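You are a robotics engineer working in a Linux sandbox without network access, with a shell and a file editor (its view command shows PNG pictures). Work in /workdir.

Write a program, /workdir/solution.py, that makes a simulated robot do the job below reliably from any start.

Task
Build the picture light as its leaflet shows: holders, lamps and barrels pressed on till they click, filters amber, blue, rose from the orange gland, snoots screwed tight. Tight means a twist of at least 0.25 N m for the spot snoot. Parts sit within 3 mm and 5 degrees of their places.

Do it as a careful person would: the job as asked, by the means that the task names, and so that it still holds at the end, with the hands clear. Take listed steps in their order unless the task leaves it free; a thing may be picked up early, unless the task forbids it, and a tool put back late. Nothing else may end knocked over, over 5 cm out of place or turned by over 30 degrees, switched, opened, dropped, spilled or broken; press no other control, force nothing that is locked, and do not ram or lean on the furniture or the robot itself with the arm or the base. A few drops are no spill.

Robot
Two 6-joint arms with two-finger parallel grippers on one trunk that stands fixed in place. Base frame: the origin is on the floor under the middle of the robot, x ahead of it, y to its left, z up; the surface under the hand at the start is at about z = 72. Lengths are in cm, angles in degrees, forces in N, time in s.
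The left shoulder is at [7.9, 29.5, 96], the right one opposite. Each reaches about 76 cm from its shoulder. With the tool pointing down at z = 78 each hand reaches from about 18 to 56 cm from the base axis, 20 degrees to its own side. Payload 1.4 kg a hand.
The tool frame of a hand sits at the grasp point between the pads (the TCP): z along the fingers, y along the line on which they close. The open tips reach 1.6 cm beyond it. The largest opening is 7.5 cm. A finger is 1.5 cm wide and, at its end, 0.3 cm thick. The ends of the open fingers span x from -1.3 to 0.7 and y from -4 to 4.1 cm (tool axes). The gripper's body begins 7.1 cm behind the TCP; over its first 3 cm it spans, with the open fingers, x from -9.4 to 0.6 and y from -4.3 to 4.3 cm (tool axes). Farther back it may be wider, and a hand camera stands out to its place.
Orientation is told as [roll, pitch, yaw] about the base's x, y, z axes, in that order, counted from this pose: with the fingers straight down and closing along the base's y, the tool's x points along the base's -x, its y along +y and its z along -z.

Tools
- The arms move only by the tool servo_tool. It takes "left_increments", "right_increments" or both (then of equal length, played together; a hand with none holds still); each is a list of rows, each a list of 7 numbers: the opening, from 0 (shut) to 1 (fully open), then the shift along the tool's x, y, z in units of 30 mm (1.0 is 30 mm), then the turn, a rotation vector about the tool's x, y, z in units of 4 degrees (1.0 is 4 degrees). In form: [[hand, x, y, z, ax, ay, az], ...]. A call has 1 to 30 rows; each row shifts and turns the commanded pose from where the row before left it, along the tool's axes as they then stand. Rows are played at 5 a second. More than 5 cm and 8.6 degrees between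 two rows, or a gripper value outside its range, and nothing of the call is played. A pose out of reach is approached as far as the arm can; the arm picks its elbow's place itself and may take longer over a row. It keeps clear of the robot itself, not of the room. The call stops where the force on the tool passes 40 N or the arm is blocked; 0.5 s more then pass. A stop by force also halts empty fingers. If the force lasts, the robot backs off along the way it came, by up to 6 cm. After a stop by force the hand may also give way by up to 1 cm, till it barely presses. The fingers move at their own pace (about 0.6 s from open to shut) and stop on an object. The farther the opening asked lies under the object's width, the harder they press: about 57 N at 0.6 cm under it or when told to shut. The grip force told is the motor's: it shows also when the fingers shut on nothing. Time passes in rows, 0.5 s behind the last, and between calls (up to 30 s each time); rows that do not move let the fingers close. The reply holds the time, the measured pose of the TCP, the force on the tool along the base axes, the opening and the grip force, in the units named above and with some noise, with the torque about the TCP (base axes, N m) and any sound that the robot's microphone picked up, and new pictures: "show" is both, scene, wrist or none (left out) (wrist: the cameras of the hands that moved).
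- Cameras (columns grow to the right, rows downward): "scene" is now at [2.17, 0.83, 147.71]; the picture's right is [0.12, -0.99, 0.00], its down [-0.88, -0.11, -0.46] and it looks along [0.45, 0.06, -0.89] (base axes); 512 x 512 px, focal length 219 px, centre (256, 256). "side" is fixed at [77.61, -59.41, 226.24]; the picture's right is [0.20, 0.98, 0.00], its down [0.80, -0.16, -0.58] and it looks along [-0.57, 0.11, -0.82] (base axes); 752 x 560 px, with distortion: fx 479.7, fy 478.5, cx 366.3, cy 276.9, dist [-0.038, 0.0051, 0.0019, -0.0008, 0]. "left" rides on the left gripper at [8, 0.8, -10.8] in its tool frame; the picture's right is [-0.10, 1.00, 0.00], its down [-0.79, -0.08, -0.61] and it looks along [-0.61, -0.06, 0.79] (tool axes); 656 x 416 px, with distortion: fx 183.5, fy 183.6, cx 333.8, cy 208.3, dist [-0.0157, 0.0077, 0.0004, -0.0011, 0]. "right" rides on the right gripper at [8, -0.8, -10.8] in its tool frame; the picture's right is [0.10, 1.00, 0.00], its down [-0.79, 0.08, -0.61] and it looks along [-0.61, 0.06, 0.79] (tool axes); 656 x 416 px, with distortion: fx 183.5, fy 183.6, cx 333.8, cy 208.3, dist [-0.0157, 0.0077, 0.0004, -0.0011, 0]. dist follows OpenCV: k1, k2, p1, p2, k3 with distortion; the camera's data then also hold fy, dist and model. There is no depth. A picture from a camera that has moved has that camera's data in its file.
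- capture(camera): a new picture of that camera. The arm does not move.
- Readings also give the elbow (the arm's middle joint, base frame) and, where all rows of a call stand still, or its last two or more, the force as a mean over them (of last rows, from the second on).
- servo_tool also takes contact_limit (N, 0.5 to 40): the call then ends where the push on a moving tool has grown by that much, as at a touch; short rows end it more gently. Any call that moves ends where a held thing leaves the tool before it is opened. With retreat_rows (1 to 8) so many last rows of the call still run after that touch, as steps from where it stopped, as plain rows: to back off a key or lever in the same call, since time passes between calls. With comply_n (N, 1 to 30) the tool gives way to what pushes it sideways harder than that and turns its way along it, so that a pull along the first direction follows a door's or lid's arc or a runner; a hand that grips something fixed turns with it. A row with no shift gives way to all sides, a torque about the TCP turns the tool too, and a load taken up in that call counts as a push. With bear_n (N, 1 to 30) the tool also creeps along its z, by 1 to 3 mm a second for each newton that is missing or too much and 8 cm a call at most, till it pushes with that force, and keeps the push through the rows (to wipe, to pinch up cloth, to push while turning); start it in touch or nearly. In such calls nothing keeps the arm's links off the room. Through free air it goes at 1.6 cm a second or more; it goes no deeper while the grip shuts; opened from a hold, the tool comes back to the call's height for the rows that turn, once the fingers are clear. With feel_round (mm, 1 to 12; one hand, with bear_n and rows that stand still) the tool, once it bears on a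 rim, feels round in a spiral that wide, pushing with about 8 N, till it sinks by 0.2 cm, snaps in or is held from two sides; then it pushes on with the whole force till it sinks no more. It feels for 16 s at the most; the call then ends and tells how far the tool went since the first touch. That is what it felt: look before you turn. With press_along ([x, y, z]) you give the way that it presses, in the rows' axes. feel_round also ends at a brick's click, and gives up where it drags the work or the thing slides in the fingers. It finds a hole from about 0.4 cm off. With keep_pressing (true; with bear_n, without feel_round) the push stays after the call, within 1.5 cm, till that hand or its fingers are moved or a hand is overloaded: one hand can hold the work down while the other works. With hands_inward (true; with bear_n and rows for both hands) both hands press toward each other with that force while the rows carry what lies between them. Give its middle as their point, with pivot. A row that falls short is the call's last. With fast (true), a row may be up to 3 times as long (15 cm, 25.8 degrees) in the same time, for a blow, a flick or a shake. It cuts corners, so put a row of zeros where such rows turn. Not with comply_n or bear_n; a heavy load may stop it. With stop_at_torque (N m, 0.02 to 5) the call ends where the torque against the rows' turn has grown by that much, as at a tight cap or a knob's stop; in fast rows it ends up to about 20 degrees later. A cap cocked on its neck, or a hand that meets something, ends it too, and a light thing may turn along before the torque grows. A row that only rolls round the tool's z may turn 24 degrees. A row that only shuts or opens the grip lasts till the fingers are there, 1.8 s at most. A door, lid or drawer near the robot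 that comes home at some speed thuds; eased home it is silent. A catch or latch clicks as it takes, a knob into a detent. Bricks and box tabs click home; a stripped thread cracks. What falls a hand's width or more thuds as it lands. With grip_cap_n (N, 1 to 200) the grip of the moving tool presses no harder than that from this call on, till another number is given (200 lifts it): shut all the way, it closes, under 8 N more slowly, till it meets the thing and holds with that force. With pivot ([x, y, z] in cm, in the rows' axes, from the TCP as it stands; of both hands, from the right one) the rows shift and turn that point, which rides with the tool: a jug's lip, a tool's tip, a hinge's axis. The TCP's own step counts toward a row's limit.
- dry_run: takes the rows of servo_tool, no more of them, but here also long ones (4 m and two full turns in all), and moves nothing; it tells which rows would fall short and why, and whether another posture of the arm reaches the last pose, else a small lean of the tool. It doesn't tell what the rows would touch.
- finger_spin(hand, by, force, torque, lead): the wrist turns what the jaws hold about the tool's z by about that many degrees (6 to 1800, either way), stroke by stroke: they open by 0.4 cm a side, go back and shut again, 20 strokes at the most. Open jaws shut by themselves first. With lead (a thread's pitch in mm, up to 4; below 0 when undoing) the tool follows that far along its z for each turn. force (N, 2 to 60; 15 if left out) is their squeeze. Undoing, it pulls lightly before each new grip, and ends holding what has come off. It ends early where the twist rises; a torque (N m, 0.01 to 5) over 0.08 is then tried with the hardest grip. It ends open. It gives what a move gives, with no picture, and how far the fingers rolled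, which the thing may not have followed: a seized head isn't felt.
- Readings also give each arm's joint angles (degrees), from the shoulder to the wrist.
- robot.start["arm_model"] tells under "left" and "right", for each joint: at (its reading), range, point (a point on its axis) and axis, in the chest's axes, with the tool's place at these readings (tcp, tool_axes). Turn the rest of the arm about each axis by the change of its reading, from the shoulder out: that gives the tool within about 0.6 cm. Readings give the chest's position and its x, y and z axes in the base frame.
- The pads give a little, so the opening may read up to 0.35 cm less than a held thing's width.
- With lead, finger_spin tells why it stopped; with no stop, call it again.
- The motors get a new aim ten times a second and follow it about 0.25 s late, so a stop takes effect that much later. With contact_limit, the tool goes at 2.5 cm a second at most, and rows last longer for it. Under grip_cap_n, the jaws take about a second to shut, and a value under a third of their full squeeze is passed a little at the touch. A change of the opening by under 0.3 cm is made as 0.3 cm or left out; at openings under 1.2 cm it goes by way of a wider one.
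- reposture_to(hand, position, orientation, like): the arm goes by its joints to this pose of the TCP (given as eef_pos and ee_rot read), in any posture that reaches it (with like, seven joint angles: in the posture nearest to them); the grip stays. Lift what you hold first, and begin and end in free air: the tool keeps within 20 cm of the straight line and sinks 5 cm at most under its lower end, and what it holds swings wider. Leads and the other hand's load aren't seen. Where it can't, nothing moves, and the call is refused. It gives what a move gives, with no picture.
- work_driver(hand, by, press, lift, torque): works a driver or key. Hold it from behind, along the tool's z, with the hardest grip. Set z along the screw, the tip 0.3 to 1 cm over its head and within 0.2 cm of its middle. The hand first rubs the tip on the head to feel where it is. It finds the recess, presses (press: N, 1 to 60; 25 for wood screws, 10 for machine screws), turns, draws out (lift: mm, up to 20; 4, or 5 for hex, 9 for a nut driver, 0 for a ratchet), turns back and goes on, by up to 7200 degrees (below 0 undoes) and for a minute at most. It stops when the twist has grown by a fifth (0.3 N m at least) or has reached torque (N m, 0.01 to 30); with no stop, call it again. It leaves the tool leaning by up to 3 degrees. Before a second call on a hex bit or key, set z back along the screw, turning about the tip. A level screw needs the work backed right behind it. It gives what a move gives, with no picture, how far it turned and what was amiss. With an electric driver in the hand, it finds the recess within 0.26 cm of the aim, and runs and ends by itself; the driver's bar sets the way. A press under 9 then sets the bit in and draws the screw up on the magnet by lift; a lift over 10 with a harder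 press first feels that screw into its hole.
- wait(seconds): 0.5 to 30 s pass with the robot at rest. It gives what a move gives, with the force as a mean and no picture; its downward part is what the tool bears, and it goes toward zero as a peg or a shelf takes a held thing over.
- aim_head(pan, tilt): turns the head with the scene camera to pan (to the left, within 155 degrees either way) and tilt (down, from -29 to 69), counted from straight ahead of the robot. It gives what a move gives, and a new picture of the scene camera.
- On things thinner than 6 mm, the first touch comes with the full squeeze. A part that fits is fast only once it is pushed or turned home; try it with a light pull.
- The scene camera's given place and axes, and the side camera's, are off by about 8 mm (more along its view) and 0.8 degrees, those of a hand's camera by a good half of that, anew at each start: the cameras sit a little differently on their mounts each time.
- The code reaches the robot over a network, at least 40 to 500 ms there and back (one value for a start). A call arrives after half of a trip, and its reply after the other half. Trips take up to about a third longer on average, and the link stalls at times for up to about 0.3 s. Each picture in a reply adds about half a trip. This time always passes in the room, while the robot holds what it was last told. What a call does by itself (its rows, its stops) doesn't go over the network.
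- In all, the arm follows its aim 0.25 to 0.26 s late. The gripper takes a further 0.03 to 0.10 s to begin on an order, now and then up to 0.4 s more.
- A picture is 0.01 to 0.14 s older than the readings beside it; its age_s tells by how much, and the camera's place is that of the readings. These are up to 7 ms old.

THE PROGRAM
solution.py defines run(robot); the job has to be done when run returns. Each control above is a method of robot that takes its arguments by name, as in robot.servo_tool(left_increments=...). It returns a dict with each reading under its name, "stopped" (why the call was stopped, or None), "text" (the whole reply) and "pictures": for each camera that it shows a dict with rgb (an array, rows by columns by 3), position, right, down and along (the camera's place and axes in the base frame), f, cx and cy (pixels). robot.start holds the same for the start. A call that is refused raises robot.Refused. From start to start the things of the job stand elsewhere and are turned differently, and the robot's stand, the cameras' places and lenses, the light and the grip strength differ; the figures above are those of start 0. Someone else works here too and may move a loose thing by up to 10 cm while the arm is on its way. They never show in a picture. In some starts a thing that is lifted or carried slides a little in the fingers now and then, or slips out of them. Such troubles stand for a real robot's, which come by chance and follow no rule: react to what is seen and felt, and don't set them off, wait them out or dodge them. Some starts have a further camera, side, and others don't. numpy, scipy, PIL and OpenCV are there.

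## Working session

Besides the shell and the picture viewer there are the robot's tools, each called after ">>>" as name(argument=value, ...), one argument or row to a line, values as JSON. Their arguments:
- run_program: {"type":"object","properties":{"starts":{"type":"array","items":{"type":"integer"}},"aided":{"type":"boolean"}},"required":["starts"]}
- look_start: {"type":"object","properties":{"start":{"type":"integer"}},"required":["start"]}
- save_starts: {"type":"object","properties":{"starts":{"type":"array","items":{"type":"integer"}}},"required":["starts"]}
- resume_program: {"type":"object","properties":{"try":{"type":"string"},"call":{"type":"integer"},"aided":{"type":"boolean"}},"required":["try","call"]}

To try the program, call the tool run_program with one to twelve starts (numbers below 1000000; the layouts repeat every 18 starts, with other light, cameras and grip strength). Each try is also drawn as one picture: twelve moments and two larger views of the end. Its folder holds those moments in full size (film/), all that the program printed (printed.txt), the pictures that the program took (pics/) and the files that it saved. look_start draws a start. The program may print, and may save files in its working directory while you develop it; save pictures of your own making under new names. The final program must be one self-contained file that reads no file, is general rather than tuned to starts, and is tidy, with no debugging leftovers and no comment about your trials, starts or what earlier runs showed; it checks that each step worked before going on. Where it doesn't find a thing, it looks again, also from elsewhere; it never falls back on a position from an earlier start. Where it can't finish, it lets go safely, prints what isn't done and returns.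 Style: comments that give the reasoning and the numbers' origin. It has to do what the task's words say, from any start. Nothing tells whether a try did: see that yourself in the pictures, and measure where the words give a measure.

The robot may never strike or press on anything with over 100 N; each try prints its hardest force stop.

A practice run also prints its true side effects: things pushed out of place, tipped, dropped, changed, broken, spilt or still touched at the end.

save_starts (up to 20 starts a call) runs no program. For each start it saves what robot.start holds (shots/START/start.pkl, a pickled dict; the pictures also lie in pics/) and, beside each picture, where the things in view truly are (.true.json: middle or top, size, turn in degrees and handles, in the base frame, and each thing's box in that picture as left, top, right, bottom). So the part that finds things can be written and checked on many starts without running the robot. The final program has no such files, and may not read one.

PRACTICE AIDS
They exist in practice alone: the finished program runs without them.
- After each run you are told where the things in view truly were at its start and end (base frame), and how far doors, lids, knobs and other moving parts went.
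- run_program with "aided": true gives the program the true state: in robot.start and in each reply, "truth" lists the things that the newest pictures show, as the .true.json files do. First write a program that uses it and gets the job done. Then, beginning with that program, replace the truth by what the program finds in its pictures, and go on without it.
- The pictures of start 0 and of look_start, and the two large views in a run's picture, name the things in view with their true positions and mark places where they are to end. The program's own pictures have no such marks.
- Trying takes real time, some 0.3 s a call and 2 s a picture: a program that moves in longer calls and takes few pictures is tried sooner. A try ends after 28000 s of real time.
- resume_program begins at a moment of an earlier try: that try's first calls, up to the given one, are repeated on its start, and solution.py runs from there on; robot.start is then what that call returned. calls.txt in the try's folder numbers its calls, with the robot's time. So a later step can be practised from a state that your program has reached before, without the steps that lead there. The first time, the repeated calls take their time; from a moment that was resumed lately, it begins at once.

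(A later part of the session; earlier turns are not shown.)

```bash
cd /workdir; cat dev/src/60_plan.py dev/src/70_handling.py
```

```text
# ---------------------------------------------------------------------------
# Planning: which hand takes a part how, and whether it must be put down on the way
# ---------------------------------------------------------------------------

# A way to hold a part: the fingers close across the z axis of `frame`, from one of the
# azimuths round it. The frame's origin lies `depth` down the pads, which read `width`.
Hold = namedtuple("Hold", "frame depth width azimuths", defaults=[np.arange(0, 360, 10)])
# hold: the one with which the part is mounted
# socket, seat: the part that takes it, and its own underside's height in that part's frame
# entry: how far above its seat its end meets the socket's rim
# tilt:  degrees that its top leans away from the arm as it enters. With one edge low it
#        finds the rim from twice as far off; a peg and a ring need opposite edges low.
# leans: the hand's least and greatest lean at the seat, from the part's axis. Between them
#        the camera sees the socket past the part.
Kind = namedtuple("Kind", "hold socket seat entry tilt leans")
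FILTER = Kind(Hold(pose(1.3 * Z), 1.15, 4.6), "barrel", 4.35, 0.6, 0, (0, 35))
KINDS = {"holder": Kind(Hold(pose(4.5 * Z), 0.6, 4.9), "bar", 1.45, 1.15, -4, (0, 50)),
         "lamp": Kind(Hold(pose(3.25 * Z), 0.4, 3.38), "holder", 5.05, 0.5, -3, (-20, 45)),
         "barrel": Kind(Hold(pose(3.6 * Z), 0.4, 4.88), "holder", 5.0, 0.95, 5, (10, 50)),
         "amber": FILTER, "blue": FILTER, "rose": FILTER,
         "snoot": Kind(Hold(pose(1.4 * Z), 0.6, 5.58), "barrel", 4.2, 0.75, 4, (10, 45))}
# To draw a holder out of a corner: across its foot either way, or from end to end.
SPARE_HOLDS = [Hold(pose(1.85 * Z), 0.8, 5.1, (90, 270)), Hold(pose(1.85 * Z), 0.8, 2.4, (0, 180)),
               Hold(pose(2.975 * Z, turn(0, 90)), 0.4, 5.85, (0, 180))]
KEYED = ("holder", "lamp")  # their plugs are oblong, and go in either way round
CLICKING = ("holder", "lamp", "barrel")
FILTERS = ("amber", "blue", "rose")  # in their order from the gland
# The ways in which a part rests: tilt of its axis, turn about that axis, and the risk
# (as a cost) that it falls over or rolls when it is put down so.
RESTS = {"holder": [(0, 0, 3), (68, 90, 0), (92, 0, 0.5), (180, 0, np.inf)],
         "lamp": [(0, 0, np.inf), (68, 90, 1), (180, 0, np.inf)],
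         "barrel": [(0, 0, 0), (90, 0, 3), (180, 0, 1)], "snoot": [(0, 0, 0), (90, 0, 4), (180, 0, 1)],
         **{colour: [(0, 0, 0), (90, 0, 6), (180, 0, 1)] for colour in FILTERS}}
HARDEST = 37  # N: the hardest steady push, since the robot stops at 40
APPROACH = 6.0  # cm that the hand comes straight down
# The cost of one more grasp, and of standing a lamp on a holder for it, against that of a cramped grasp.
PUTTING_DOWN, STANDING_BY = 2.5, 10


def resting(kind, tilt, roll):
    """The part's pose when it rests on the plane z = 0 with its middle over the origin."""
    part = Thing(kind, pose(rotation=turn(1, tilt) @ turn(2, roll)))
    return shifted(part.frame, -np.r_[part.middle[:2], apply(part.frame, part.corners)[:, 2].min()])


def grip_at(hold, lean, azimuth):
    """The part's pose in the tool frame (or a stack of them) when it is held so."""
    axes = turn(2, azimuth) @ turn(1, -lean) @ FINGERS_DOWN
    return inverse(hold.frame @ pose(-axes @ [-0.3, 0, hold.depth], axes))  # the pads' middle is at x = -0.3


def grips_of(kind, hold):
    azimuth, lean = (grid.ravel() for grid in np.meshgrid(hold.azimuths, np.arange(-175, 180, 10)))
    grips = grip_at(hold, lean, azimuth)
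    # No wider piece of the part, such as a holder's foot, may come between the fingers.
    hand = Thing("hand", pose(), hand_solids(hold.width + 0.3))
    return grips[clearance(apply(grips, outline(SHAPES[kind], 1.2) if kind == "holder" else Thing(kind, pose()).corners), [hand]) > 0]


def lean_of(grips):
    """The hand's lean from the part's axis, positive where it lowers the camera."""
    return np.degrees(np.arctan2(-grips[..., 0, 2], -grips[..., 2, 2]))


def cramp(bench, arm, tools, opening, but, push=0.0):
    """How risky it is to work at these tool poses, coming from above (inf: impossible)."""
    costs = np.full(len(tools), np.inf)
    live = np.flatnonzero(tools[:, 2, 2] < -0.45)  # leaning further, the hand's body meets the board
    poses = np.stack([shifted(tools[live], up * Z) for up in (0, 1.5, APPROACH + 1)], 1)
    joints = backward(arm.base, poses)
    # To push, the soft joints are aimed some centimetres lower, and that aim must be allowed too.
    aims = np.concatenate([joints, joints[:, :1] + arm.lead(joints[:, :1], poses[:, :1, :3, 3], push + 2)], 1)
    reach, trunk = (joint_room(aims) + [0, 0, 0, 3]).min(1), trunk_room(arm, aims).min(1)
    kept = (reach > 0) & (trunk > 0.5)
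    live, poses, joints, reach, trunk = (values[kept] for values in (live, poses, joints, reach, trunk))
    if not len(live):
        return costs
    floors = [bench.table, bench.board]
    others = [*bench.scene(*but, *floors), *bench.around]
    fingers = apply(poses, finger_points(opening))
    # The fingers come to within 2 mm of where they are sent; the body's model is rougher.
    room = np.minimum(clearance(fingers, others).min(1),
                      clearance(apply(poses, BODY_POINTS), floors + others).min(1) - 0.3)
    floor = clearance(fingers[:, 0], floors)
    tilt = angle_between(poses[:, 0, :3, 2], -Z)
    cost = (4 * np.exp(-room / 0.5) + 0.7 * np.exp(-floor / 0.3) + 2 * np.exp(-reach / 5) + 4 * np.exp(-trunk)
            + (tilt / 60)**2 + (joints[:, 0, 4] / 60)**2 + (joints[:, 0, 5] / 200)**2)
    for step in (inverse(failed) @ poses[:, 0] for failed in arm.failed):
        cost += 4 * np.exp(-np.sum(step[:, :3, 3]**2, 1) / 9 - (3 - np.trace(step[:, :3, :3], axis1=1, axis2=2)) / 0.2)
    costs[live] = np.where((room > 0.15) & (floor > 0), cost, np.inf)
    return costs


def pick_opening(hold):
    return min(hold.width + 2.2, FULL_OPENING)


def seat_of(bench, kind, slot):
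    """Where the part belongs: upright in its socket as that now stands."""
    socket = bench.bar.frame @ pose([(slot - 1) * PITCH, 0, 0]) if kind == "holder" else \
        bench.stations[slot][KINDS[kind].socket].frame
    place = socket[:3, 3] + socket[:3, 2] * KINDS[kind].seat
    return pose(place, turn(2, heading(socket[:3, 0])))


def tilted(arm, kind, frame):
    """The frame with the tilt that this kind of part has as it enters."""
    across = unit(np.cross(Z, frame[:3, 3] - arm.base[:3, 3]))
    return nudged(frame, np.r_[0, 0, 0, KINDS[kind].tilt * across])


def seat_costs(bench, arm, kind, slot, grips, keyed=True):
    """For each grip, the cost of mounting the part with it, and the part's turn that gives it."""
    least, most = KINDS[kind].leans
    lean = lean_of(grips)
    excess = np.abs(lean - np.clip(lean, least, most))
    usable = np.flatnonzero(excess < 9)
    keyed = keyed and kind in KEYED
    turns = np.arange(0, 360, 180 if keyed else 10)
    seats = seat_of(bench, kind, slot) @ pose(rotation=turn(2, turns))
    entries = np.array([tilted(arm, kind, shifted(seat, [0, 0, KINDS[kind].entry])) for seat in seats])
    own, costs = bench.stations[slot].values(), np.full((len(grips), len(turns)), np.inf)
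    # A round part's grips differ only in their lean, so one of each is worked out.
    _, first, same = np.unique((np.arange(len(grips)) if keyed else lean)[usable].round(1),
                               return_index=True, return_inverse=True)
    if len(usable):
        tools = [(frames @ inverse(grips[usable[first]])[:, None]).reshape(-1, 4, 4) for frames in (seats, entries)]
        worst = np.maximum(*(cramp(bench, arm, poses, KINDS[kind].hold.width + 1.4, own, push)
                             for poses, push in zip(tools, (HARDEST * (kind in CLICKING), 8))))
        costs[usable] = worst.reshape(len(first), -1)[same]
    # The lower the camera, the less it tells of how far off the socket is.
    costs += ((np.maximum(lean - 25, 0) / 14)**2 + (excess / 4)**2)[:, None]
    return costs.min(1), turns[costs.argmin(1)]


def free_spots(bench, but, count=10):
    """Places on the bare board with the most room round them, some way apart."""
    local = np.stack(np.meshgrid(np.arange(-36, 29, 1.5), np.arange(-11, 11.1, 1.5), [0.5]), -1).reshape(-1, 3)
    spots = apply(bench.board.frame, local)
    racks = Thing("racks", bench.board.frame, bench.board.solids[1:])
    room = clearance(spots[:, None], [racks, *bench.scene(*but, bench.table, bench.board)], enough=7)
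    room -= 0.01 * np.hypot(spots[:, 0] - 36, spots[:, 1] / 2)  # rather where both hands work at ease
    along, behind, _ = apply(inverse(bench.bar.frame), spots).T
    room[(np.abs(along) < 21) & (behind > 0)] = 0  # the light will grow in front of these
    chosen = []
    while len(chosen) < count and room.max() > 3.4:
        chosen.append(spots[room.argmax()] - 0.5 * Z)
        room[np.linalg.norm(spots - chosen[-1], axis=1) < 5] = 0
    return chosen


def handling(bench, part, frames, grips, hold, slant=0.4):
    """The cost of taking or leaving the part at these poses: by pose, arm and grip."""
    tools = frames[:, None] @ inverse(grips)
    # Unless the fingers close about level, the upper one comes down on the part.
    slants = np.abs(tools[..., 2, 1])
    level = slants < slant
    costs = np.full((len(frames), 2, len(grips)), np.inf)
    for k, arm in enumerate(bench.arms):
        costs[:, k][level] = cramp(bench, arm, tools[level], pick_opening(hold), [part]) + (slants[level] / 0.25)**2
    return costs


class Plan:
    """The cost still to come of holding a part with each arm and grip, on its way to a slot.

    With no slot, the part is only to get to an open place.
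    """

    def __init__(self, bench, part, slot):
        self.bench, self.part, self.slot, self.hold = bench, part, slot, KINDS[part.kind].hold
        self.grips = grips_of(part.kind, self.hold)
        self.costs = np.full((2, len(self.grips)), np.inf) if slot is None else \
            np.array([seat_costs(bench, arm, part.kind, slot, self.grips)[0] for arm in bench.arms])
        leans = lean_of(self.grips).round()
        self.alike = leans == np.unique(leans)[:, None]
        if part.kind == "lamp" and part.middle[2] < BOARD_TOP + 5:
            # On the floor, the turn of its plug is not known; an unlucky one means standing it on a holder.
            self.pool(lambda costs: np.minimum(costs, costs.min(1, keepdims=True) + STANDING_BY).mean(1))
        self.stops, self.onward = np.zeros((0, 4, 4)), np.zeros(0)

    def pool(self, summary):
        """Give the grips that differ only by a turn of the part one cost."""
        for same in self.alike:
            self.costs[:, same] = summary(self.costs[:, same])[:, None]

    def allow_stops(self):
        """Add the ways by which the part is put down and taken anew, up to three times."""
        kind, spots, frames, risks = self.part.kind, free_spots(self.bench, [self.part]), [], []
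        for tilt, roll, risk in RESTS[kind]:
            headings = [0] if kind not in KEYED and tilt in (0, 180) else np.arange(0, 360 if tilt else 180, 22.5)
            rests = pose(rotation=turn(2, np.array(headings))) @ resting(kind, tilt, roll)
            if risk < np.inf:
                frames += [shifted(rests, spot) for spot in spots]
                risks += [risk] * (len(rests) * len(spots))
        self.stops = np.concatenate(frames)
        moves = np.concatenate([handling(self.bench, self.part, some, self.grips, self.hold, 0.05) for some in frames])
        for _ in range(3):
            later = moves + (0 if self.slot is None else self.costs)
            self.onward = later.min((1, 2)) + risks + PUTTING_DOWN
            self.costs = np.minimum(self.costs, (moves + self.onward[:, None, None]).min(0))
            if kind != "holder":
                self.pool(lambda costs: costs.min(1))

    def first_grasp(self):
        """The whole cost, and the arm, hold and grip with which to take the part where it lies."""
        options = []
        for hold in [self.hold, *SPARE_HOLDS * (self.part.kind == "holder" and len(self.stops) > 0)]:
            grips = self.grips if hold is self.hold else grips_of(self.part.kind, hold)
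            picks = handling(self.bench, self.part, self.part.frame[None], grips, hold)[0]
            costs = picks + self.costs if hold is self.hold else np.full(picks.shape, np.inf)
            if self.part.kind == "holder" and len(self.stops):
                # Its grips that do not close level on a stop have not been weighed yet.
                for k in np.argsort(picks.min(0))[:min(np.isfinite(picks.min(0)).sum(), 30)]:
                    onward = handling(self.bench, self.part, self.stops, grips[[k]], hold)[..., 0] + self.onward[:, None]
                    costs[:, k] = np.minimum(costs[:, k], picks[:, k] + onward.min(0) + 1)
            side, k = np.unravel_index(costs.argmin(), costs.shape)
            options.append((costs.min(), self.bench.arms[side], hold, grips[k]))
        return min(options, key=lambda option: option[0])

    def best_stop(self, arm):
        """The cost and the pose of the best place for the arm to put the part down, as it now holds it."""
        if not len(self.stops):
            self.allow_stops()
        # What is round rests at any turn about its axis, and so does a lamp on its side.
        spins = pose(rotation=turn(2, np.arange(0, 360, 180 if self.part.kind == "holder" else 10)))
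        costs = handling(self.bench, self.part, self.stops, self.part.grip @ spins, self.part.hold)[:, self.bench.arms.index(arm)]
        totals = costs + np.minimum(self.onward, 99)[:, None]
        stop, k = np.unravel_index(totals.argmin(), totals.shape)
        return totals.min(), self.stops[stop] @ inverse(spins[k])

# ---------------------------------------------------------------------------
# Taking a part and putting it down
# ---------------------------------------------------------------------------

LYING = (0.6, 0.6, 0.05, 0.3, 0.3, 8)  # how far a resting part may be off where it was seen


def stand_up(bench):
    """Set all that is built upright on the bar."""
    for slot, station in enumerate(bench.stations):
        for kind, part in station.items():
            part.frame = seat_of(bench, kind, slot)


def see_held(bench, view, fresh=False):
    """Measure how the held part sits in the fingers. Tells whether it shows there.

    One picture hardly tells the distance. So a part fresh from the board is taken to be at
    the height that it had there, and later it is taken to slide only downwards.
    """
    held = view.arm.held
    axes = turn(2, heading(view.tool[:3, 1]) - 90)
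    fits = []
    for sunk, swung in [(0, 0), (0, 0), (0.5, 0), (1, 0), *((sunk, swung) for sunk in (0, 0.6) for swung in (-24, -12, 12, 24))]:
        # The grasp tells the part's tilt better than a picture does, so at first it is kept.
        spread = ((0.3, 0.3, 0.03) if fresh else (0.02, 0.1, 0.3)) + ((2, 2, 3) if fits else (0.2, 0.4, 1 + 2 * fresh))
        held.frame = shifted(view.tool @ pose(rotation=turn(1, swung)) @ held.grip, -sunk * Z)
        pivot = pose((held.frame @ held.hold.frame)[:3, 3], axes)
        share = fit_things([view], [held], bench.scene(), spread, (5, 4, 3, 2, 1.5), pivot)
        fits.append((share + 0.15 * (not fits) + 0.08 * (len(fits) == 1), inverse(view.tool) @ held.frame))
        if len(fits) > 1 and max(fit[0] for fit in fits) > 0.7:
            break
    note("held", held.kind, np.round([fit[0] for fit in fits], 2), "lean", lean_of(max(fits, key=lambda fit: fit[0])[1]).round(1), "moved", max(fits, key=lambda fit: fit[0])[1][:3, 3] - held.grip[:3, 3])
    share, grip = max(fits, key=lambda fit: fit[0])
    held.grip = grip if share > 0.35 else held.grip
    held.frame = view.tool @ held.grip
    return share > 0.35


def find_bar(bench, views, reach):
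    """Fit the bar anew within this reach, with all that is built on it. Returns how well it shows."""
    bar, others = bench.bar, bench.scene(bench.bar, *bench.built)
    guesses = [bar.at(bar.frame @ pose(rotation=turn(2, yaw))) for yaw in np.arange(-3 * reach, 3.1 * reach, 1.5)]
    score, guess = best_guesses(views, guesses, others, lattice(reach, 0.1 + 0.015 * reach))[0]
    bar.frame = guess.frame
    stand_up(bench)
    fit_things(views, [bar], bench.scene(), (0.3, 0.3, 0.001, 0.001, 0.001, 1), (4, 3, 2, 1.5))
    stand_up(bench)
    return score


def fit_to_bar(bench, view):
    """Correct the view by the bar, which stands loose and may have slid. Returns the share of it that fits."""
    held = [view.arm.held] if view.arm.held else []
    share = fit_camera(view, [bench.bar], bench.scene() + held)[0]
    if share < 0.8:
        before, camera = bench.bar.frame, view.camera
        view.place()
        find_bar(bench, [view], 1.5)
        anew = fit_camera(view, [bench.bar], bench.scene() + held)[0]
        note("bar slid?", round(share, 2), round(anew, 2), bench.bar.frame[:2, 3] - before[:2, 3], to_vector(bench.bar.frame[:3, :3] @ before[:3, :3].T))
        if anew > max(share + 0.1, 0.5):
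            return anew
        bench.bar.frame = before
        stand_up(bench)
        view.place(camera)
    return share


def look_round(bench, arm, fresh=False):
    """A picture from where the arm is, by which its model and its hold are set right."""
    view = arm.view()
    if arm.held:
        see_held(bench, view, fresh)
    fit_camera(view, [bench.bar, bench.board], [*bench.scene(), *filter(None, [arm.held])])
    arm.trust(view)
    return view


def plug_turn(view, lamp):
    """How well the lamp's plug shows, white on the dull end of the reflector, and how far it is turned."""
    guesses = [Thing("lamp", lamp.frame @ pose(rotation=turn(2, spin)), lamp.solids[:2]) for spin in range(0, 180, 10)]
    fits = []
    for _, end in best_guesses([view], guesses, [], lattice(1.2, 0.06) @ lamp.frame[:3, :3].T):
        fit_things([view], [end], [], (0.1, 0.1, 0.5, 2, 2, 5), (2, 1.5, 1.5), end.frame @ pose(Z))
        pixels = view.pixels(apply(end.frame, lattice(1.5, 0.05) + Z))
        paints = cast(view.eye, view.rays(pixels), [end])[1]
        likeness = np.corrcoef(view.sample(pixels[paints != UNKNOWN]).mean(1), paints[paints != UNKNOWN] == WHITE)[0, 1]
        fits.append((np.nan_to_num(likeness), heading(end.frame[:3, 0] @ lamp.frame[:3, :3])))
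    return max(fits)


def see_plug(bench, arm):
    """Hold the lamp out to the other camera, to learn how its plug is turned.

    The reflector hides the plug from above, and on the board it stands in its own shade.
    """
    lamp = arm.held
    bench.travel(arm, backward(arm.base, pose([38, 0, 104], turn(2, -80 * arm.outward) @ turn(1, -95) @ FINGERS_DOWN)))
    lamp.frame = arm.tool @ lamp.grip
    view = bench.look_at(arm.other, lamp.frame[:3, 3], 16, 60, 100 * arm.outward)
    score, spin = plug_turn(view, lamp) if view else (0, 0)
    note("plug", round(score, 2), round(spin, 1))
    if score < 0.5:
        raise Trouble("the lamp's plug does not show clearly")
    lamp.grip = lamp.grip @ pose(rotation=turn(2, spin))


def go_above(bench, arm, tool, height, push=2):
    """Travel to a height over the tool pose, and make sure that the robot would go on down."""
    arm.task = tool
    above = backward(arm.base, shifted(tool, height * Z))
    ready = with_elbow(arm.base, above, backward(arm.base, tool)[2])  # the elbow may then rest on the way down
    bench.travel(arm, ready if abs(np.sum((ready - above)[1:4])) < 4 and joint_room(ready) > 0 else above)
    if not arm.allows(arm.line_to(tool), push):
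        raise Trouble("the robot will not take its hand there")


def reach_for(arm, tool):
    """Bring the open hand down to the tool pose, again if it stops off it."""
    for _ in range(3):
        path = arm.line_to(shifted(tool, max(arm.tool[2, 3] - tool[2, 3] - 1.5, 2) * Z), tool)
        miss, last_step = arm.come_down(path, contact_limit=20), path[-1] - path[-2]
        note("reach", miss, "step", last_step, "lag", arm.state.lag, "lean", to_vector(arm.tool[:3, :3] @ tool[:3, :3].T))
        lags = np.clip(np.sign(last_step) * arm.state.lag, 0.6 * FRICTION, 1.3 * FRICTION)
        arm.friction += 0.5 * (np.abs(last_step) > 0.8) * (lags - arm.friction)
        if abs(miss[2]) < 0.2 and np.linalg.norm(miss) < 0.3:
            return
    if np.linalg.norm(miss) > 0.6:
        raise Trouble("the hand is held up on its way")


def recognise(bench, views, part, least_score):
    """Fit the part anew where it lies, give or take a centimetre. Tells whether it shows there."""
    others, seen = [Thing("desk", bench.board.frame), *bench.scene(part)], part.at(part.frame)
    shifts = lattice(1, 0.08)
    scores = edge_match(views, seen, others, shifts) - 0.05 * np.linalg.norm(shifts, axis=1)
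    seen.frame = shifted(seen.frame, shifts[scores.argmax()])
    round_and_upright = part.kind != "holder" and abs(part.frame[2, 2]) > 0.99
    fit_things(views, [seen], others, (*LYING[:5], 0.01 if round_and_upright else LYING[5]), (5, 4, 3, 2, 1.5))
    score = edge_match(views, seen, others, lattice(0.1 * (len(views) > 1), 0.1), apart=True)[0]
    note("seen", len(views), score.round(2), seen.frame[:3, 3] - part.frame[:3, 3], to_vector(seen.frame[:3, :3] @ part.frame[:3, :3].T))
    if score > least_score:
        part.frame = seen.frame
    return score > least_score


def look_again(bench, part, least_score):
    """Where the part did not show from above, something may have been in the way. If not, it counts as missing."""
    views = views_of(bench, part.middle, 19)
    if not views or not recognise(bench, views, part, least_score):
        bench.lose(part)
        raise Trouble(f"the {part.kind} is not where it was")


def take(bench, arm, part, hold, grip, least_score):
    """Go to the part, see that it is still there, grasp it and lift it."""
    part.hold, part.tries, arm.opening = hold, 0, pick_opening(hold)
    go_above(bench, arm, part.frame @ inverse(grip), APPROACH)
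    if not recognise(bench, [look_round(bench, arm)], part, least_score):
        look_again(bench, part, least_score)
        go_above(bench, arm, part.frame @ inverse(grip), APPROACH)
        look_round(bench, arm)
    reach_for(arm, part.frame @ inverse(grip))
    bench.lose(part)  # till it is safe in the fingers
    arm.grip(0)
    note("width", arm.state.width)
    if abs(arm.state.width - part.hold.width) > 0.45:
        raise Trouble(f"the fingers did not close on the {part.kind} as planned")
    # The fingers draw the part to their middle and square it to their faces.
    grip = inverse(arm.tool) @ part.frame
    centre = grip @ part.hold.frame
    squared = nudged(centre, np.r_[0, -centre[1, 3], 0, np.degrees(np.cross(centre[:3, 2], unit(centre[:3, 2] * [1, 0, 1])))])
    part.grip, arm.held = squared @ inverse(centre) @ grip, part
    arm.follow(arm.line_to(shifted(arm.tool, [0, 0, 4])), 1.5)
    arm.task = bench.last_place = None
    look_round(bench, arm, fresh=True)


def let_go(arm):
    """Open the fingers a little and lift them off."""
    width, arm.held = arm.state.width, None
    arm.grip(width + 1.4)
    arm.follow(arm.line_to(shifted(arm.tool, APPROACH * Z)), 1.5)
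    arm.task = None


def put_down(bench, arm, frame):
    part = arm.held
    go_above(bench, arm, frame @ inverse(part.grip), 4)
    look_round(bench, arm)
    tool = frame @ inverse(part.grip)
    miss = arm.come_down(arm.line_to(shifted(tool, Z), shifted(tool, -0.25 * Z)), contact_limit=20) - 0.25 * Z
    note("put down", miss)
    if miss[2] > 0.6:
        raise Trouble(f"something lies under the {part.kind}")
    part.frame = shifted(frame, miss * [1, 1, 0])
    bench.loose.append(part)
    let_go(arm)
    if not recognise(bench, [look_round(bench, arm)], part, 0.45):
        look_again(bench, part, 0.45)
```

```bash
cd /workdir; cat dev/src/75_mount.py dev/src/77_screw.py dev/src/80_survey.py
```

```text
# ---------------------------------------------------------------------------
# Mounting a part
# ---------------------------------------------------------------------------

LAMP_TOP = 2.6  # cm over the barrel's entry


class Search:
    """Where a socket may truly be, from where it seems to be, judged by how deep each try sank."""

    CELL = 0.04

    def __init__(self, moving, fixed, entry, sightline, free):
        steps = np.arange(-110, 111) * self.CELL
        ground = entry[:3, 3] + np.stack(np.meshgrid(steps, steps, [0], indexing="ij"), -1).reshape(-1, 3)

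        def heights(things, side):
            eye = entry[:3, 3] + 2000 * side * Z
            rays = unit(ground - eye)
            return np.clip(2000 * side + cast(eye, rays, things)[0] * rays[:, 2], -9, 9).reshape(len(steps), -1)

        # Chamfers and the play of the stack forgive about one cell on each side.
        top, under = cv2.erode(heights(fixed, 1), np.ones((3, 3))), heights(moving, -1)
        under[:30] = under[-30:] = under[:, :30] = under[:, -30:] = 9
        rows, columns = np.nonzero(under < 1.2)
        self.sinks = np.array([[np.min(under[rows, columns] - top[rows + i, columns + j], initial=free)
                                for j in range(-30, 31)] for i in range(-30, 31)])
        self.sunk = self.sinks.max()  # less than `free` where the fingers meet the rim before
        self.offsets = np.stack(np.meshgrid(*[steps[95:-95]] * 3, indexing="ij"), -1)
        # A picture tells least of the distance along its line of sight.
        along = self.offsets @ sightline
        across = np.linalg.norm(self.offsets - along[..., None] * sightline, axis=-1)
        self.belief = (1 + (along / 0.4)**2 + (across / 0.17)**2)**-4.0

    def best(self):
        """The offset at which the part is likeliest to go in."""
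        chances = fftconvolve(self.belief.sum(2), cv2.GaussianBlur(1.0 * (self.sinks > self.sunk - 0.05), (0, 0), 1.5), "same")
        height = np.average(self.offsets[..., 2], weights=self.belief)
        return np.r_[self.offsets[np.unravel_index(chances.argmax(), chances.shape)][0, :2], height]

    def learn(self, reached):
        """Take in where the part came to rest; gives the chance that this is in the socket."""
        beside = reached - self.offsets
        rows, columns = np.moveaxis(np.clip(np.round(beside[..., :2] / self.CELL).astype(int) + 30, 0, 60), -1, 0)
        surprise = np.minimum(-beside[..., 2], self.sunk) - self.sinks[rows, columns]
        self.belief *= 0.03 + cv2.GaussianBlur(np.exp(-0.5 * (surprise / 0.07)**2), (0, 0), 1.2)
        self.inside = cv2.dilate(1.0 * (self.sinks[rows, columns] > self.sunk - 0.05), np.ones((3, 3))) * (surprise > -0.1)
        return np.average(self.inside, weights=self.belief)

    def refute(self):
        """Take in that the last try was not in the socket after all."""
        self.belief *= 1 - 0.85 * self.inside


class Mounting:
    """Brings the part that an arm holds into its socket and fixes it there.

    The fits leave about half a millimetre, but a joint that starts to slide jumps by half a
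    degree, which is 4 mm for the shoulder. So the large joints only bring the part near. The
    wrist, backed off and returned, sets it over the socket; the shoulder alone then lowers it.
    """

    def __init__(self, bench, arm, slot, spin):
        self.bench, self.arm, self.slot, self.spin = bench, arm, slot, spin
        self.kind, self.stack = arm.held.kind, list(bench.stations[slot].values())
        self.offset, self.clicks = np.zeros(6), arm.clicks

    @property
    def seat(self):
        return seat_of(self.bench, self.kind, self.slot) @ pose(rotation=turn(2, self.spin))

    @property
    def entry(self):
        return nudged(tilted(self.arm, self.kind, shifted(self.seat, KINDS[self.kind].entry * Z)), self.offset)

    @property
    def part(self):
        return self.arm.tool @ self.arm.held.grip

    @property
    def depth(self):
        return self.entry[2, 3] - self.part[2, 3]

    def joints_for(self, frame):
        return backward(self.arm.base, frame @ inverse(self.arm.held.grip))

    def sight(self):
        """Measure the part, the hand and the socket in one picture."""
        bench, held, view = self.bench, self.arm.held, self.arm.view()
        stand_up(bench)
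        if not see_held(bench, view):
            raise Trouble(f"the {held.kind} does not show in the fingers")
        share = fit_to_bar(bench, view)
        note("bar", round(share, 2))
        if share < 0.35:
            bench.bar_lost = True
            raise Trouble("the bar is not where it was")
        held.frame = view.tool @ held.grip
        self.arm.trust(view)
        if self.stack:
            # A holder has some degrees of play in its slot, and all on it sways with it.
            q = fit_things([view], self.stack, [*bench.scene(), held], (0.12, 0.12, 0.04, 1.5, 1.5, 1.5),
                       (6, 4, 3, 2, 1.5), self.stack[0].frame @ pose(0.6 * Z))
            note("stack", round(q, 2), to_vector(self.stack[0].frame[:3, :3] @ seat_of(bench, "holder", self.slot)[:3, :3].T), self.stack[0].frame[:3, 3] - seat_of(bench, "holder", self.slot)[:3, 3])
        self.sightline = unit(held.middle - view.eye)

    def lowering(self):
        """The joints' turns that bring the part to its entry, by shoulder and wrist.

        Also gives where it would land by the shoulder alone (x, y, z and turn, from the entry),
        and the slopes of these four by the joints.
        """
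        part, entry = self.part, self.entry
        slopes = jacobian(self.arm.base, self.arm.joints, part[:3, 3])[[0, 1, 2, 5]]
        wanted = np.r_[entry[:3, 3] - part[:3, 3], to_vector(entry[:3, :3] @ part[:3, :3].T)[2] * (self.kind in KEYED)]
        free = [1, 3, 4, 5] if self.kind in KEYED else [1, 3, 4]
        turns = np.zeros(6)
        turns[free] = np.linalg.solve(slopes[:len(free), free], wanted[:len(free)])
        return turns, slopes[:, 1] * wanted[2] / slopes[2, 1] - wanted, slopes

    def set_wrist(self, tolerance=0.07):
        arm = self.arm
        for _ in range(4):
            turns, landing, slopes = self.lowering()
            if np.hypot(*landing[:2]) < tolerance and abs(landing[3]) < 0.8:
                return
            sideways = np.linalg.norm(slopes[:2] - np.outer(slopes[:2, 1], slopes[2] / slopes[2, 1]), axis=0)
            needed = np.r_[0, 0, 0, (np.abs(turns) * sideways > 0.6 * tolerance)[3:5], abs(landing[3]) > 0.7]
            way = needed * np.where(slopes[2] > 0, -1, 1)  # backing off then lifts the part
            goal = arm.state.joints + needed * turns
            arm.send([goal - 1.6 * way, goal - 1.6 * way, goal + way * arm.lags], 2)
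            arm.lags += 0.3 * needed * (np.clip(way * arm.state.lag, 0.4, 1.1) - arm.lags)

    def swing(self, height):
        """Bring the part to this height over its entry by the shoulder alone."""
        change = np.eye(6)[1] * (self.depth + height) / self.lowering()[2][2, 1]
        change += FRICTION * np.sign(change)
        self.arm.send([self.arm.state.joints + share * change for share in (0.5, 0.7, 0.85, 1)], 2)

    def hover(self, height):
        """Come down to this height over the entry, on the arc that the shoulder will follow."""
        joints = self.joints_for(self.entry)
        joints[1] += height / jacobian(self.arm.base, joints, self.entry[:3, 3])[2, 1]
        tool = forward(self.arm.base, joints)
        self.arm.follow(self.arm.line_to(shifted(tool, 0.9 * Z), tool), 0.8, rest=2)

    def pass_lamp(self):
        """Bring the barrel's lower end down round its lamp, which leaves it 4 mm on each side."""
        for attempt in range(6):
            self.offset[:3] = turn(2, 140 * attempt) @ [0.25 * (attempt > 1), 0, LAMP_TOP]
            self.hover(0.9)
            self.set_wrist(tolerance=0.1)
            self.swing(-0.9)
            note("lamp passed?", self.part[:3, 3] - self.entry[:3, 3])
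            if self.depth > 0.45:
                self.offset[:3] = 0
                return
            self.swing(1.2)
            self.sight()
        raise Trouble("the barrel does not pass over its lamp")

    def approach(self):
        """Bring the part over its socket; gives the search for that, and a height that is clear of it."""
        arm = self.arm
        # A lamp stands in the way of its barrel, which must first be set right over it.
        proud = [part for part in self.stack if (self.kind, part.kind) == ("barrel", "lamp")]
        go_above(self.bench, arm, self.entry @ inverse(arm.held.grip), 4 + LAMP_TOP * bool(proud), HARDEST if self.kind in CLICKING else 8)
        self.sight()
        if proud:
            self.pass_lamp()
        hand = Thing("hand", self.entry @ inverse(arm.held.grip), hand_solids(arm.state.width)[:2])
        search = Search([arm.held.at(self.entry), hand], [self.bench.bar, *(part for part in self.stack if part not in proud)],
                        self.entry, self.sightline, 0.3 if self.kind in CLICKING else 0.42)
        note("hover", round(0.55 - search.sinks[22:-22, 22:-22].min(), 2), "sunk", search.sunk, "in-area mm2", 0.16 * np.sum(search.sinks >= search.sunk - 0.05), search.best())
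        return search, 0.55 - search.sinks[22:-22, 22:-22].min()

    def enter(self, fix=True):
        """Try the part on its socket till it is in, each time where that is now likeliest."""
        fix = fix and self.kind in CLICKING
        search, height = self.approach()
        self.hover(height)
        self.set_wrist(tolerance=0.12)
        for attempt in range(24):
            if attempt % 4 == 0:
                self.sight()
            self.offset = np.r_[search.best(), 0, 0, (self.kind in KEYED) * min(attempt / 2, 5) * np.sin(2.4 * attempt)]
            self.set_wrist()
            self.swing(-0.45 - search.sunk)
            reached = self.part[:3, 3] - self.entry[:3, 3] + self.offset[:3]
            chance = search.learn(reached)
            note("peck", attempt, "aim", 10 * self.offset[:3], "reached", 10 * reached, "chance", round(chance, 2), truth_near(self.arm.reply, self.seat[:3, 3], 1.5, self.kind))
            # A press that brings no click does no harm, so it is tried on a small chance.
            if chance < (0.2 if fix else 0.8):
                self.swing(height + 0.2)
                if self.depth < -0.3:
                    continue  # else it sticks, as it does only in its socket
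            self.straighten()
            if not fix or self.press():
                return
            search.refute()
            self.hover(height)
            if self.depth > KINDS[self.kind].entry - 0.3:
                return  # it stays down against the pull, so it has caught unheard
        raise Trouble(f"the {self.kind} does not find its socket")

    def straighten(self):
        """Tip the part upright about its lower end, which a light push keeps in the socket."""
        for _ in range(2):
            part = self.part
            tilt = np.degrees(np.cross(part[:3, 2], Z))
            if np.linalg.norm(tilt) > 1:
                path = [self.joints_for(nudged(part, np.r_[0, 0, 0, share * tilt])) for share in np.linspace(0.2, 1, 5)]
                self.arm.follow(path, 1.0, push=6)
                note("straight", np.degrees(np.cross(self.part[:3, 2], Z)), self.part[:3, 3] - self.seat[:3, 3], self.arm.state.force)

    def press(self):
        """Push straight down, harder and harder, till the part clicks."""
        arm = self.arm
        anchor, per_newton = arm.state.joints, arm.lead(arm.joints, self.part[:3, 3], 1.0)
        force = 6
        for goal in (14, 22, 28, 33, HARDEST):
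            arm.send(anchor + np.outer(np.linspace(force, goal, 4)[1:], per_newton), 2)
            force = goal
            note("press", goal, self.part[:3, 3] - self.seat[:3, 3], arm.state.force, arm.clicks > self.clicks)
            if arm.clicks > self.clicks:
                break
        arm.send(anchor + np.outer(np.linspace(force, 2, 5)[1:], per_newton), 2)
        note("unloaded", self.part[:3, 3] - self.seat[:3, 3], arm.state.force)
        return arm.clicks > self.clicks


class Screwing:
    """Turns a snoot that sits on its barrel till it is tight.

    Its thread is right-handed and three turns long. A far snoot is reached only with the hand
    leaning, so the strokes go about the snoot's axis and not about the tool's.
    """

    HOLD = KINDS["snoot"].hold
    OPENING = HOLD.width + 1.4
    TIGHT = 0.38  # N m over the twist of free turning: the 0.25 asked, and more than the reading's error

    def __init__(self, bench, slot):
        self.bench, self.snoot, self.free_twists = bench, bench.stations[slot]["snoot"], [0.09]
        stand_up(bench)
        swings, options = np.arange(-130, 131, 10), []
        for self.arm in bench.arms:
            for self.lean in range(-30, 51, 5):
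                costs = cramp(bench, self.arm, self.tools(swings), self.OPENING, bench.stations[slot].values())
                # Long strokes are quicker. Their last 10 degrees are kept for drawing tight.
                options += [(costs[low:high + 1].max() + 30 / (high - low - 1), self.arm, self.lean, swings[high], swings[low + 1])
                            for low in range(len(swings)) for high in range(low + 3, min(low + 14, len(swings)))]
        cost, self.arm, self.lean, self.first, self.last = min(options, key=lambda option: option[0])
        note("sweep", round(cost, 1), self.arm.side, self.lean, self.first, self.last)
        if cost == np.inf:
            raise Trouble("no hand has room to turn the snoot")

    @property
    def outward(self):
        return heading(self.snoot.frame[:3, 3] - self.arm.base[:3, 3])

    @property
    def swing(self):
        return wrapped(heading(self.arm.tool[:3, 1]) - 90 - self.outward)

    @property
    def twist(self):
        """What resists the turn about the snoot's axis, in N m."""
        state, lever = self.arm.state, self.arm.tool[:3, 3] - self.snoot.frame[:3, 3]
        return state.torque[2] + np.cross(lever, state.force)[2] / 100

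    def tools(self, swings):
        return pose(self.snoot.frame[:3, 3] + 0.15 * Z) @ inverse(grip_at(self.HOLD, self.lean, self.outward + swings))

    def swing_to(self, goal, pace, **options):
        """Take the hand round the snoot, `pace` degrees a row."""
        swings = np.linspace(self.swing, goal, int(abs(goal - self.swing) / 7.5) + 2)[1:]
        self.arm.follow(list(backward(self.arm.base, self.tools(swings))), pace / 2, rest=2, **options)

    def grasp_at(self, swing):
        if self.arm.state.grip > 5:
            self.arm.grip(self.OPENING)
        self.swing_to(swing, 8)
        self.arm.grip(0)
        if abs(self.arm.state.width - self.HOLD.width) > 0.4:
            raise Trouble("the fingers did not close on the snoot")

    def draw_tight(self):
        """Turn on in small steps, and tell whether the twist comes."""
        twists = []
        for goal in self.swing - 1.5 * np.arange(1, 8):
            self.swing_to(goal, 1.5, push=5)
            twists.append(self.twist - np.median(self.free_twists))
            if min(twists[-2:]) > self.TIGHT and len(twists) > 1:
                break
        note("draw", np.round(twists, 2), tr(self.arm, self.snoot.frame[:3, 3]))
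        # Where the barrel turns along in its holder first, the twist stays lower.
        return np.mean(twists[-2:]) > 0.28

    def stroke(self):
        """One stroke clockwise. Tells whether the snoot then holds."""
        self.grasp_at(self.first)
        start, holds = self.swing, False
        while not holds and self.swing > self.last + 4:
            try:
                # A stop comes 0.25 s late, so the last half turn goes slowly.
                self.swing_to(self.last, 8 if self.snoot.turned + start - self.last < 950 else 2, push=5, stop_at_torque=0.2)
                self.free_twists.append(self.twist)
                break
            except Trouble:
                holds = self.draw_tight()
        self.snoot.turned += start - self.swing
        note("stroke", round(self.snoot.turned), round(self.twist, 2), self.arm.state.force, tr(self.arm, self.snoot.frame[:3, 3]))
        return holds

    def undo(self):
        while self.snoot.turned > -60:
            self.grasp_at(self.last)
            self.swing_to(self.first, 8, stop_at_torque=0.8)
            self.snoot.turned -= self.first - self.last

    def tighten(self):
        """Tells whether the snoot came tight; if not, it is left loose on its barrel."""
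        arm, holds = self.arm, False
        arm.opening = FULL_OPENING
        go_above(self.bench, arm, self.tools(self.first), APPROACH)
        look_round(self.bench, arm)
        reach_for(arm, self.tools(self.first))
        while not holds and self.snoot.turned < 1700:
            holds = self.stroke()
        if holds and self.snoot.turned < 800:  # it has jammed askew
            self.undo()
            holds = False
        self.snoot.fast = holds
        self.swing_to(self.swing + 1, 1)
        let_go(arm)
        return holds

# ---------------------------------------------------------------------------
# The first look at the bench
# ---------------------------------------------------------------------------

# Place, lean and yaw of the left hand (mirrored for the right). Together they show all
# that lies in reach, and they bend each joint differently, which tells the offsets apart.
FIRST_LOOKS = [(30, 30, 92, 0, 10), (40, 28, 93, 15, -55), (33, 16, 90, -5, -80), (30, 8, 93, 5, -15), (41, 4, 91, 25, 25)]

# Places on the board (to the hand's side, ahead) with lean and yaw; the last two are for the boxes to the right.
OVERVIEW = [(5, -7, 0, 20), (5, 12, 15, 20), (22, 12, 15, 0), (22, -7, 0, -20), (40, -7, 0, 0), (40, 14, 15, 0),
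            (52, 12, 10, -20), (52, -6, 0, -30)]


def calibrate(bench):
    """Find the bar and the board, and the arms' errors. Returns the pictures taken."""
    for arm in bench.arms:
        arm.forget_aim()
    # Till more is known, keep 10 cm over the table and off whatever stands to the far left.
    bench.around = [Thing("unseen", pose(), [block(200, 200, 60, 82, UNKNOWN), block(200, 40, 60, 102, UNKNOWN, at=(0, 66))])]
    views = []
    for further in (0, 6, -4):
        for arm in bench.arms:
            for x, y, z, lean, yaw in FIRST_LOOKS:
                tool = leaning(arm, np.array([x + further, y * arm.outward, z]), lean + 2 * further, yaw * arm.outward)
                try:
                    bench.travel(arm, backward(arm.base, tool))
                    views.append(arm.view())
                except Trouble:
                    continue
        if bench.calibration.begin(views):
            return views
    raise Trouble("the bar was not found")


def overview(bench, aslant=0):
    """Pictures down on the whole board and its ends, one by one."""
    for arm in bench.arms[::-1]:
        for aside, ahead, lean, yaw in OVERVIEW[:6 if arm.side == "left" else 8]:
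            target = apply(bench.board.frame, np.array([[-aside * arm.outward, ahead, 0]]))[0]
            view = bench.look_at(arm, target, 27, lean, yaw * arm.outward + aslant)
            if view:
                yield view


def survey(bench, views):
    """Add an overview to the pictures, and improve the calibration by it."""
    bench.around = [*surroundings(bench.board), Thing("unseen", bench.board.frame, [block(130, 40, 0, 8.5, UNKNOWN)])]
    for view in overview(bench):
        views.append(view)
        bench.calibration.refine(views, (5, 3, 2), [bench.bar, bench.board])
    bench.calibration.refine(views, (2, 1.5), [bench.bar, bench.board])
    bench.around = surroundings(bench.board)
```

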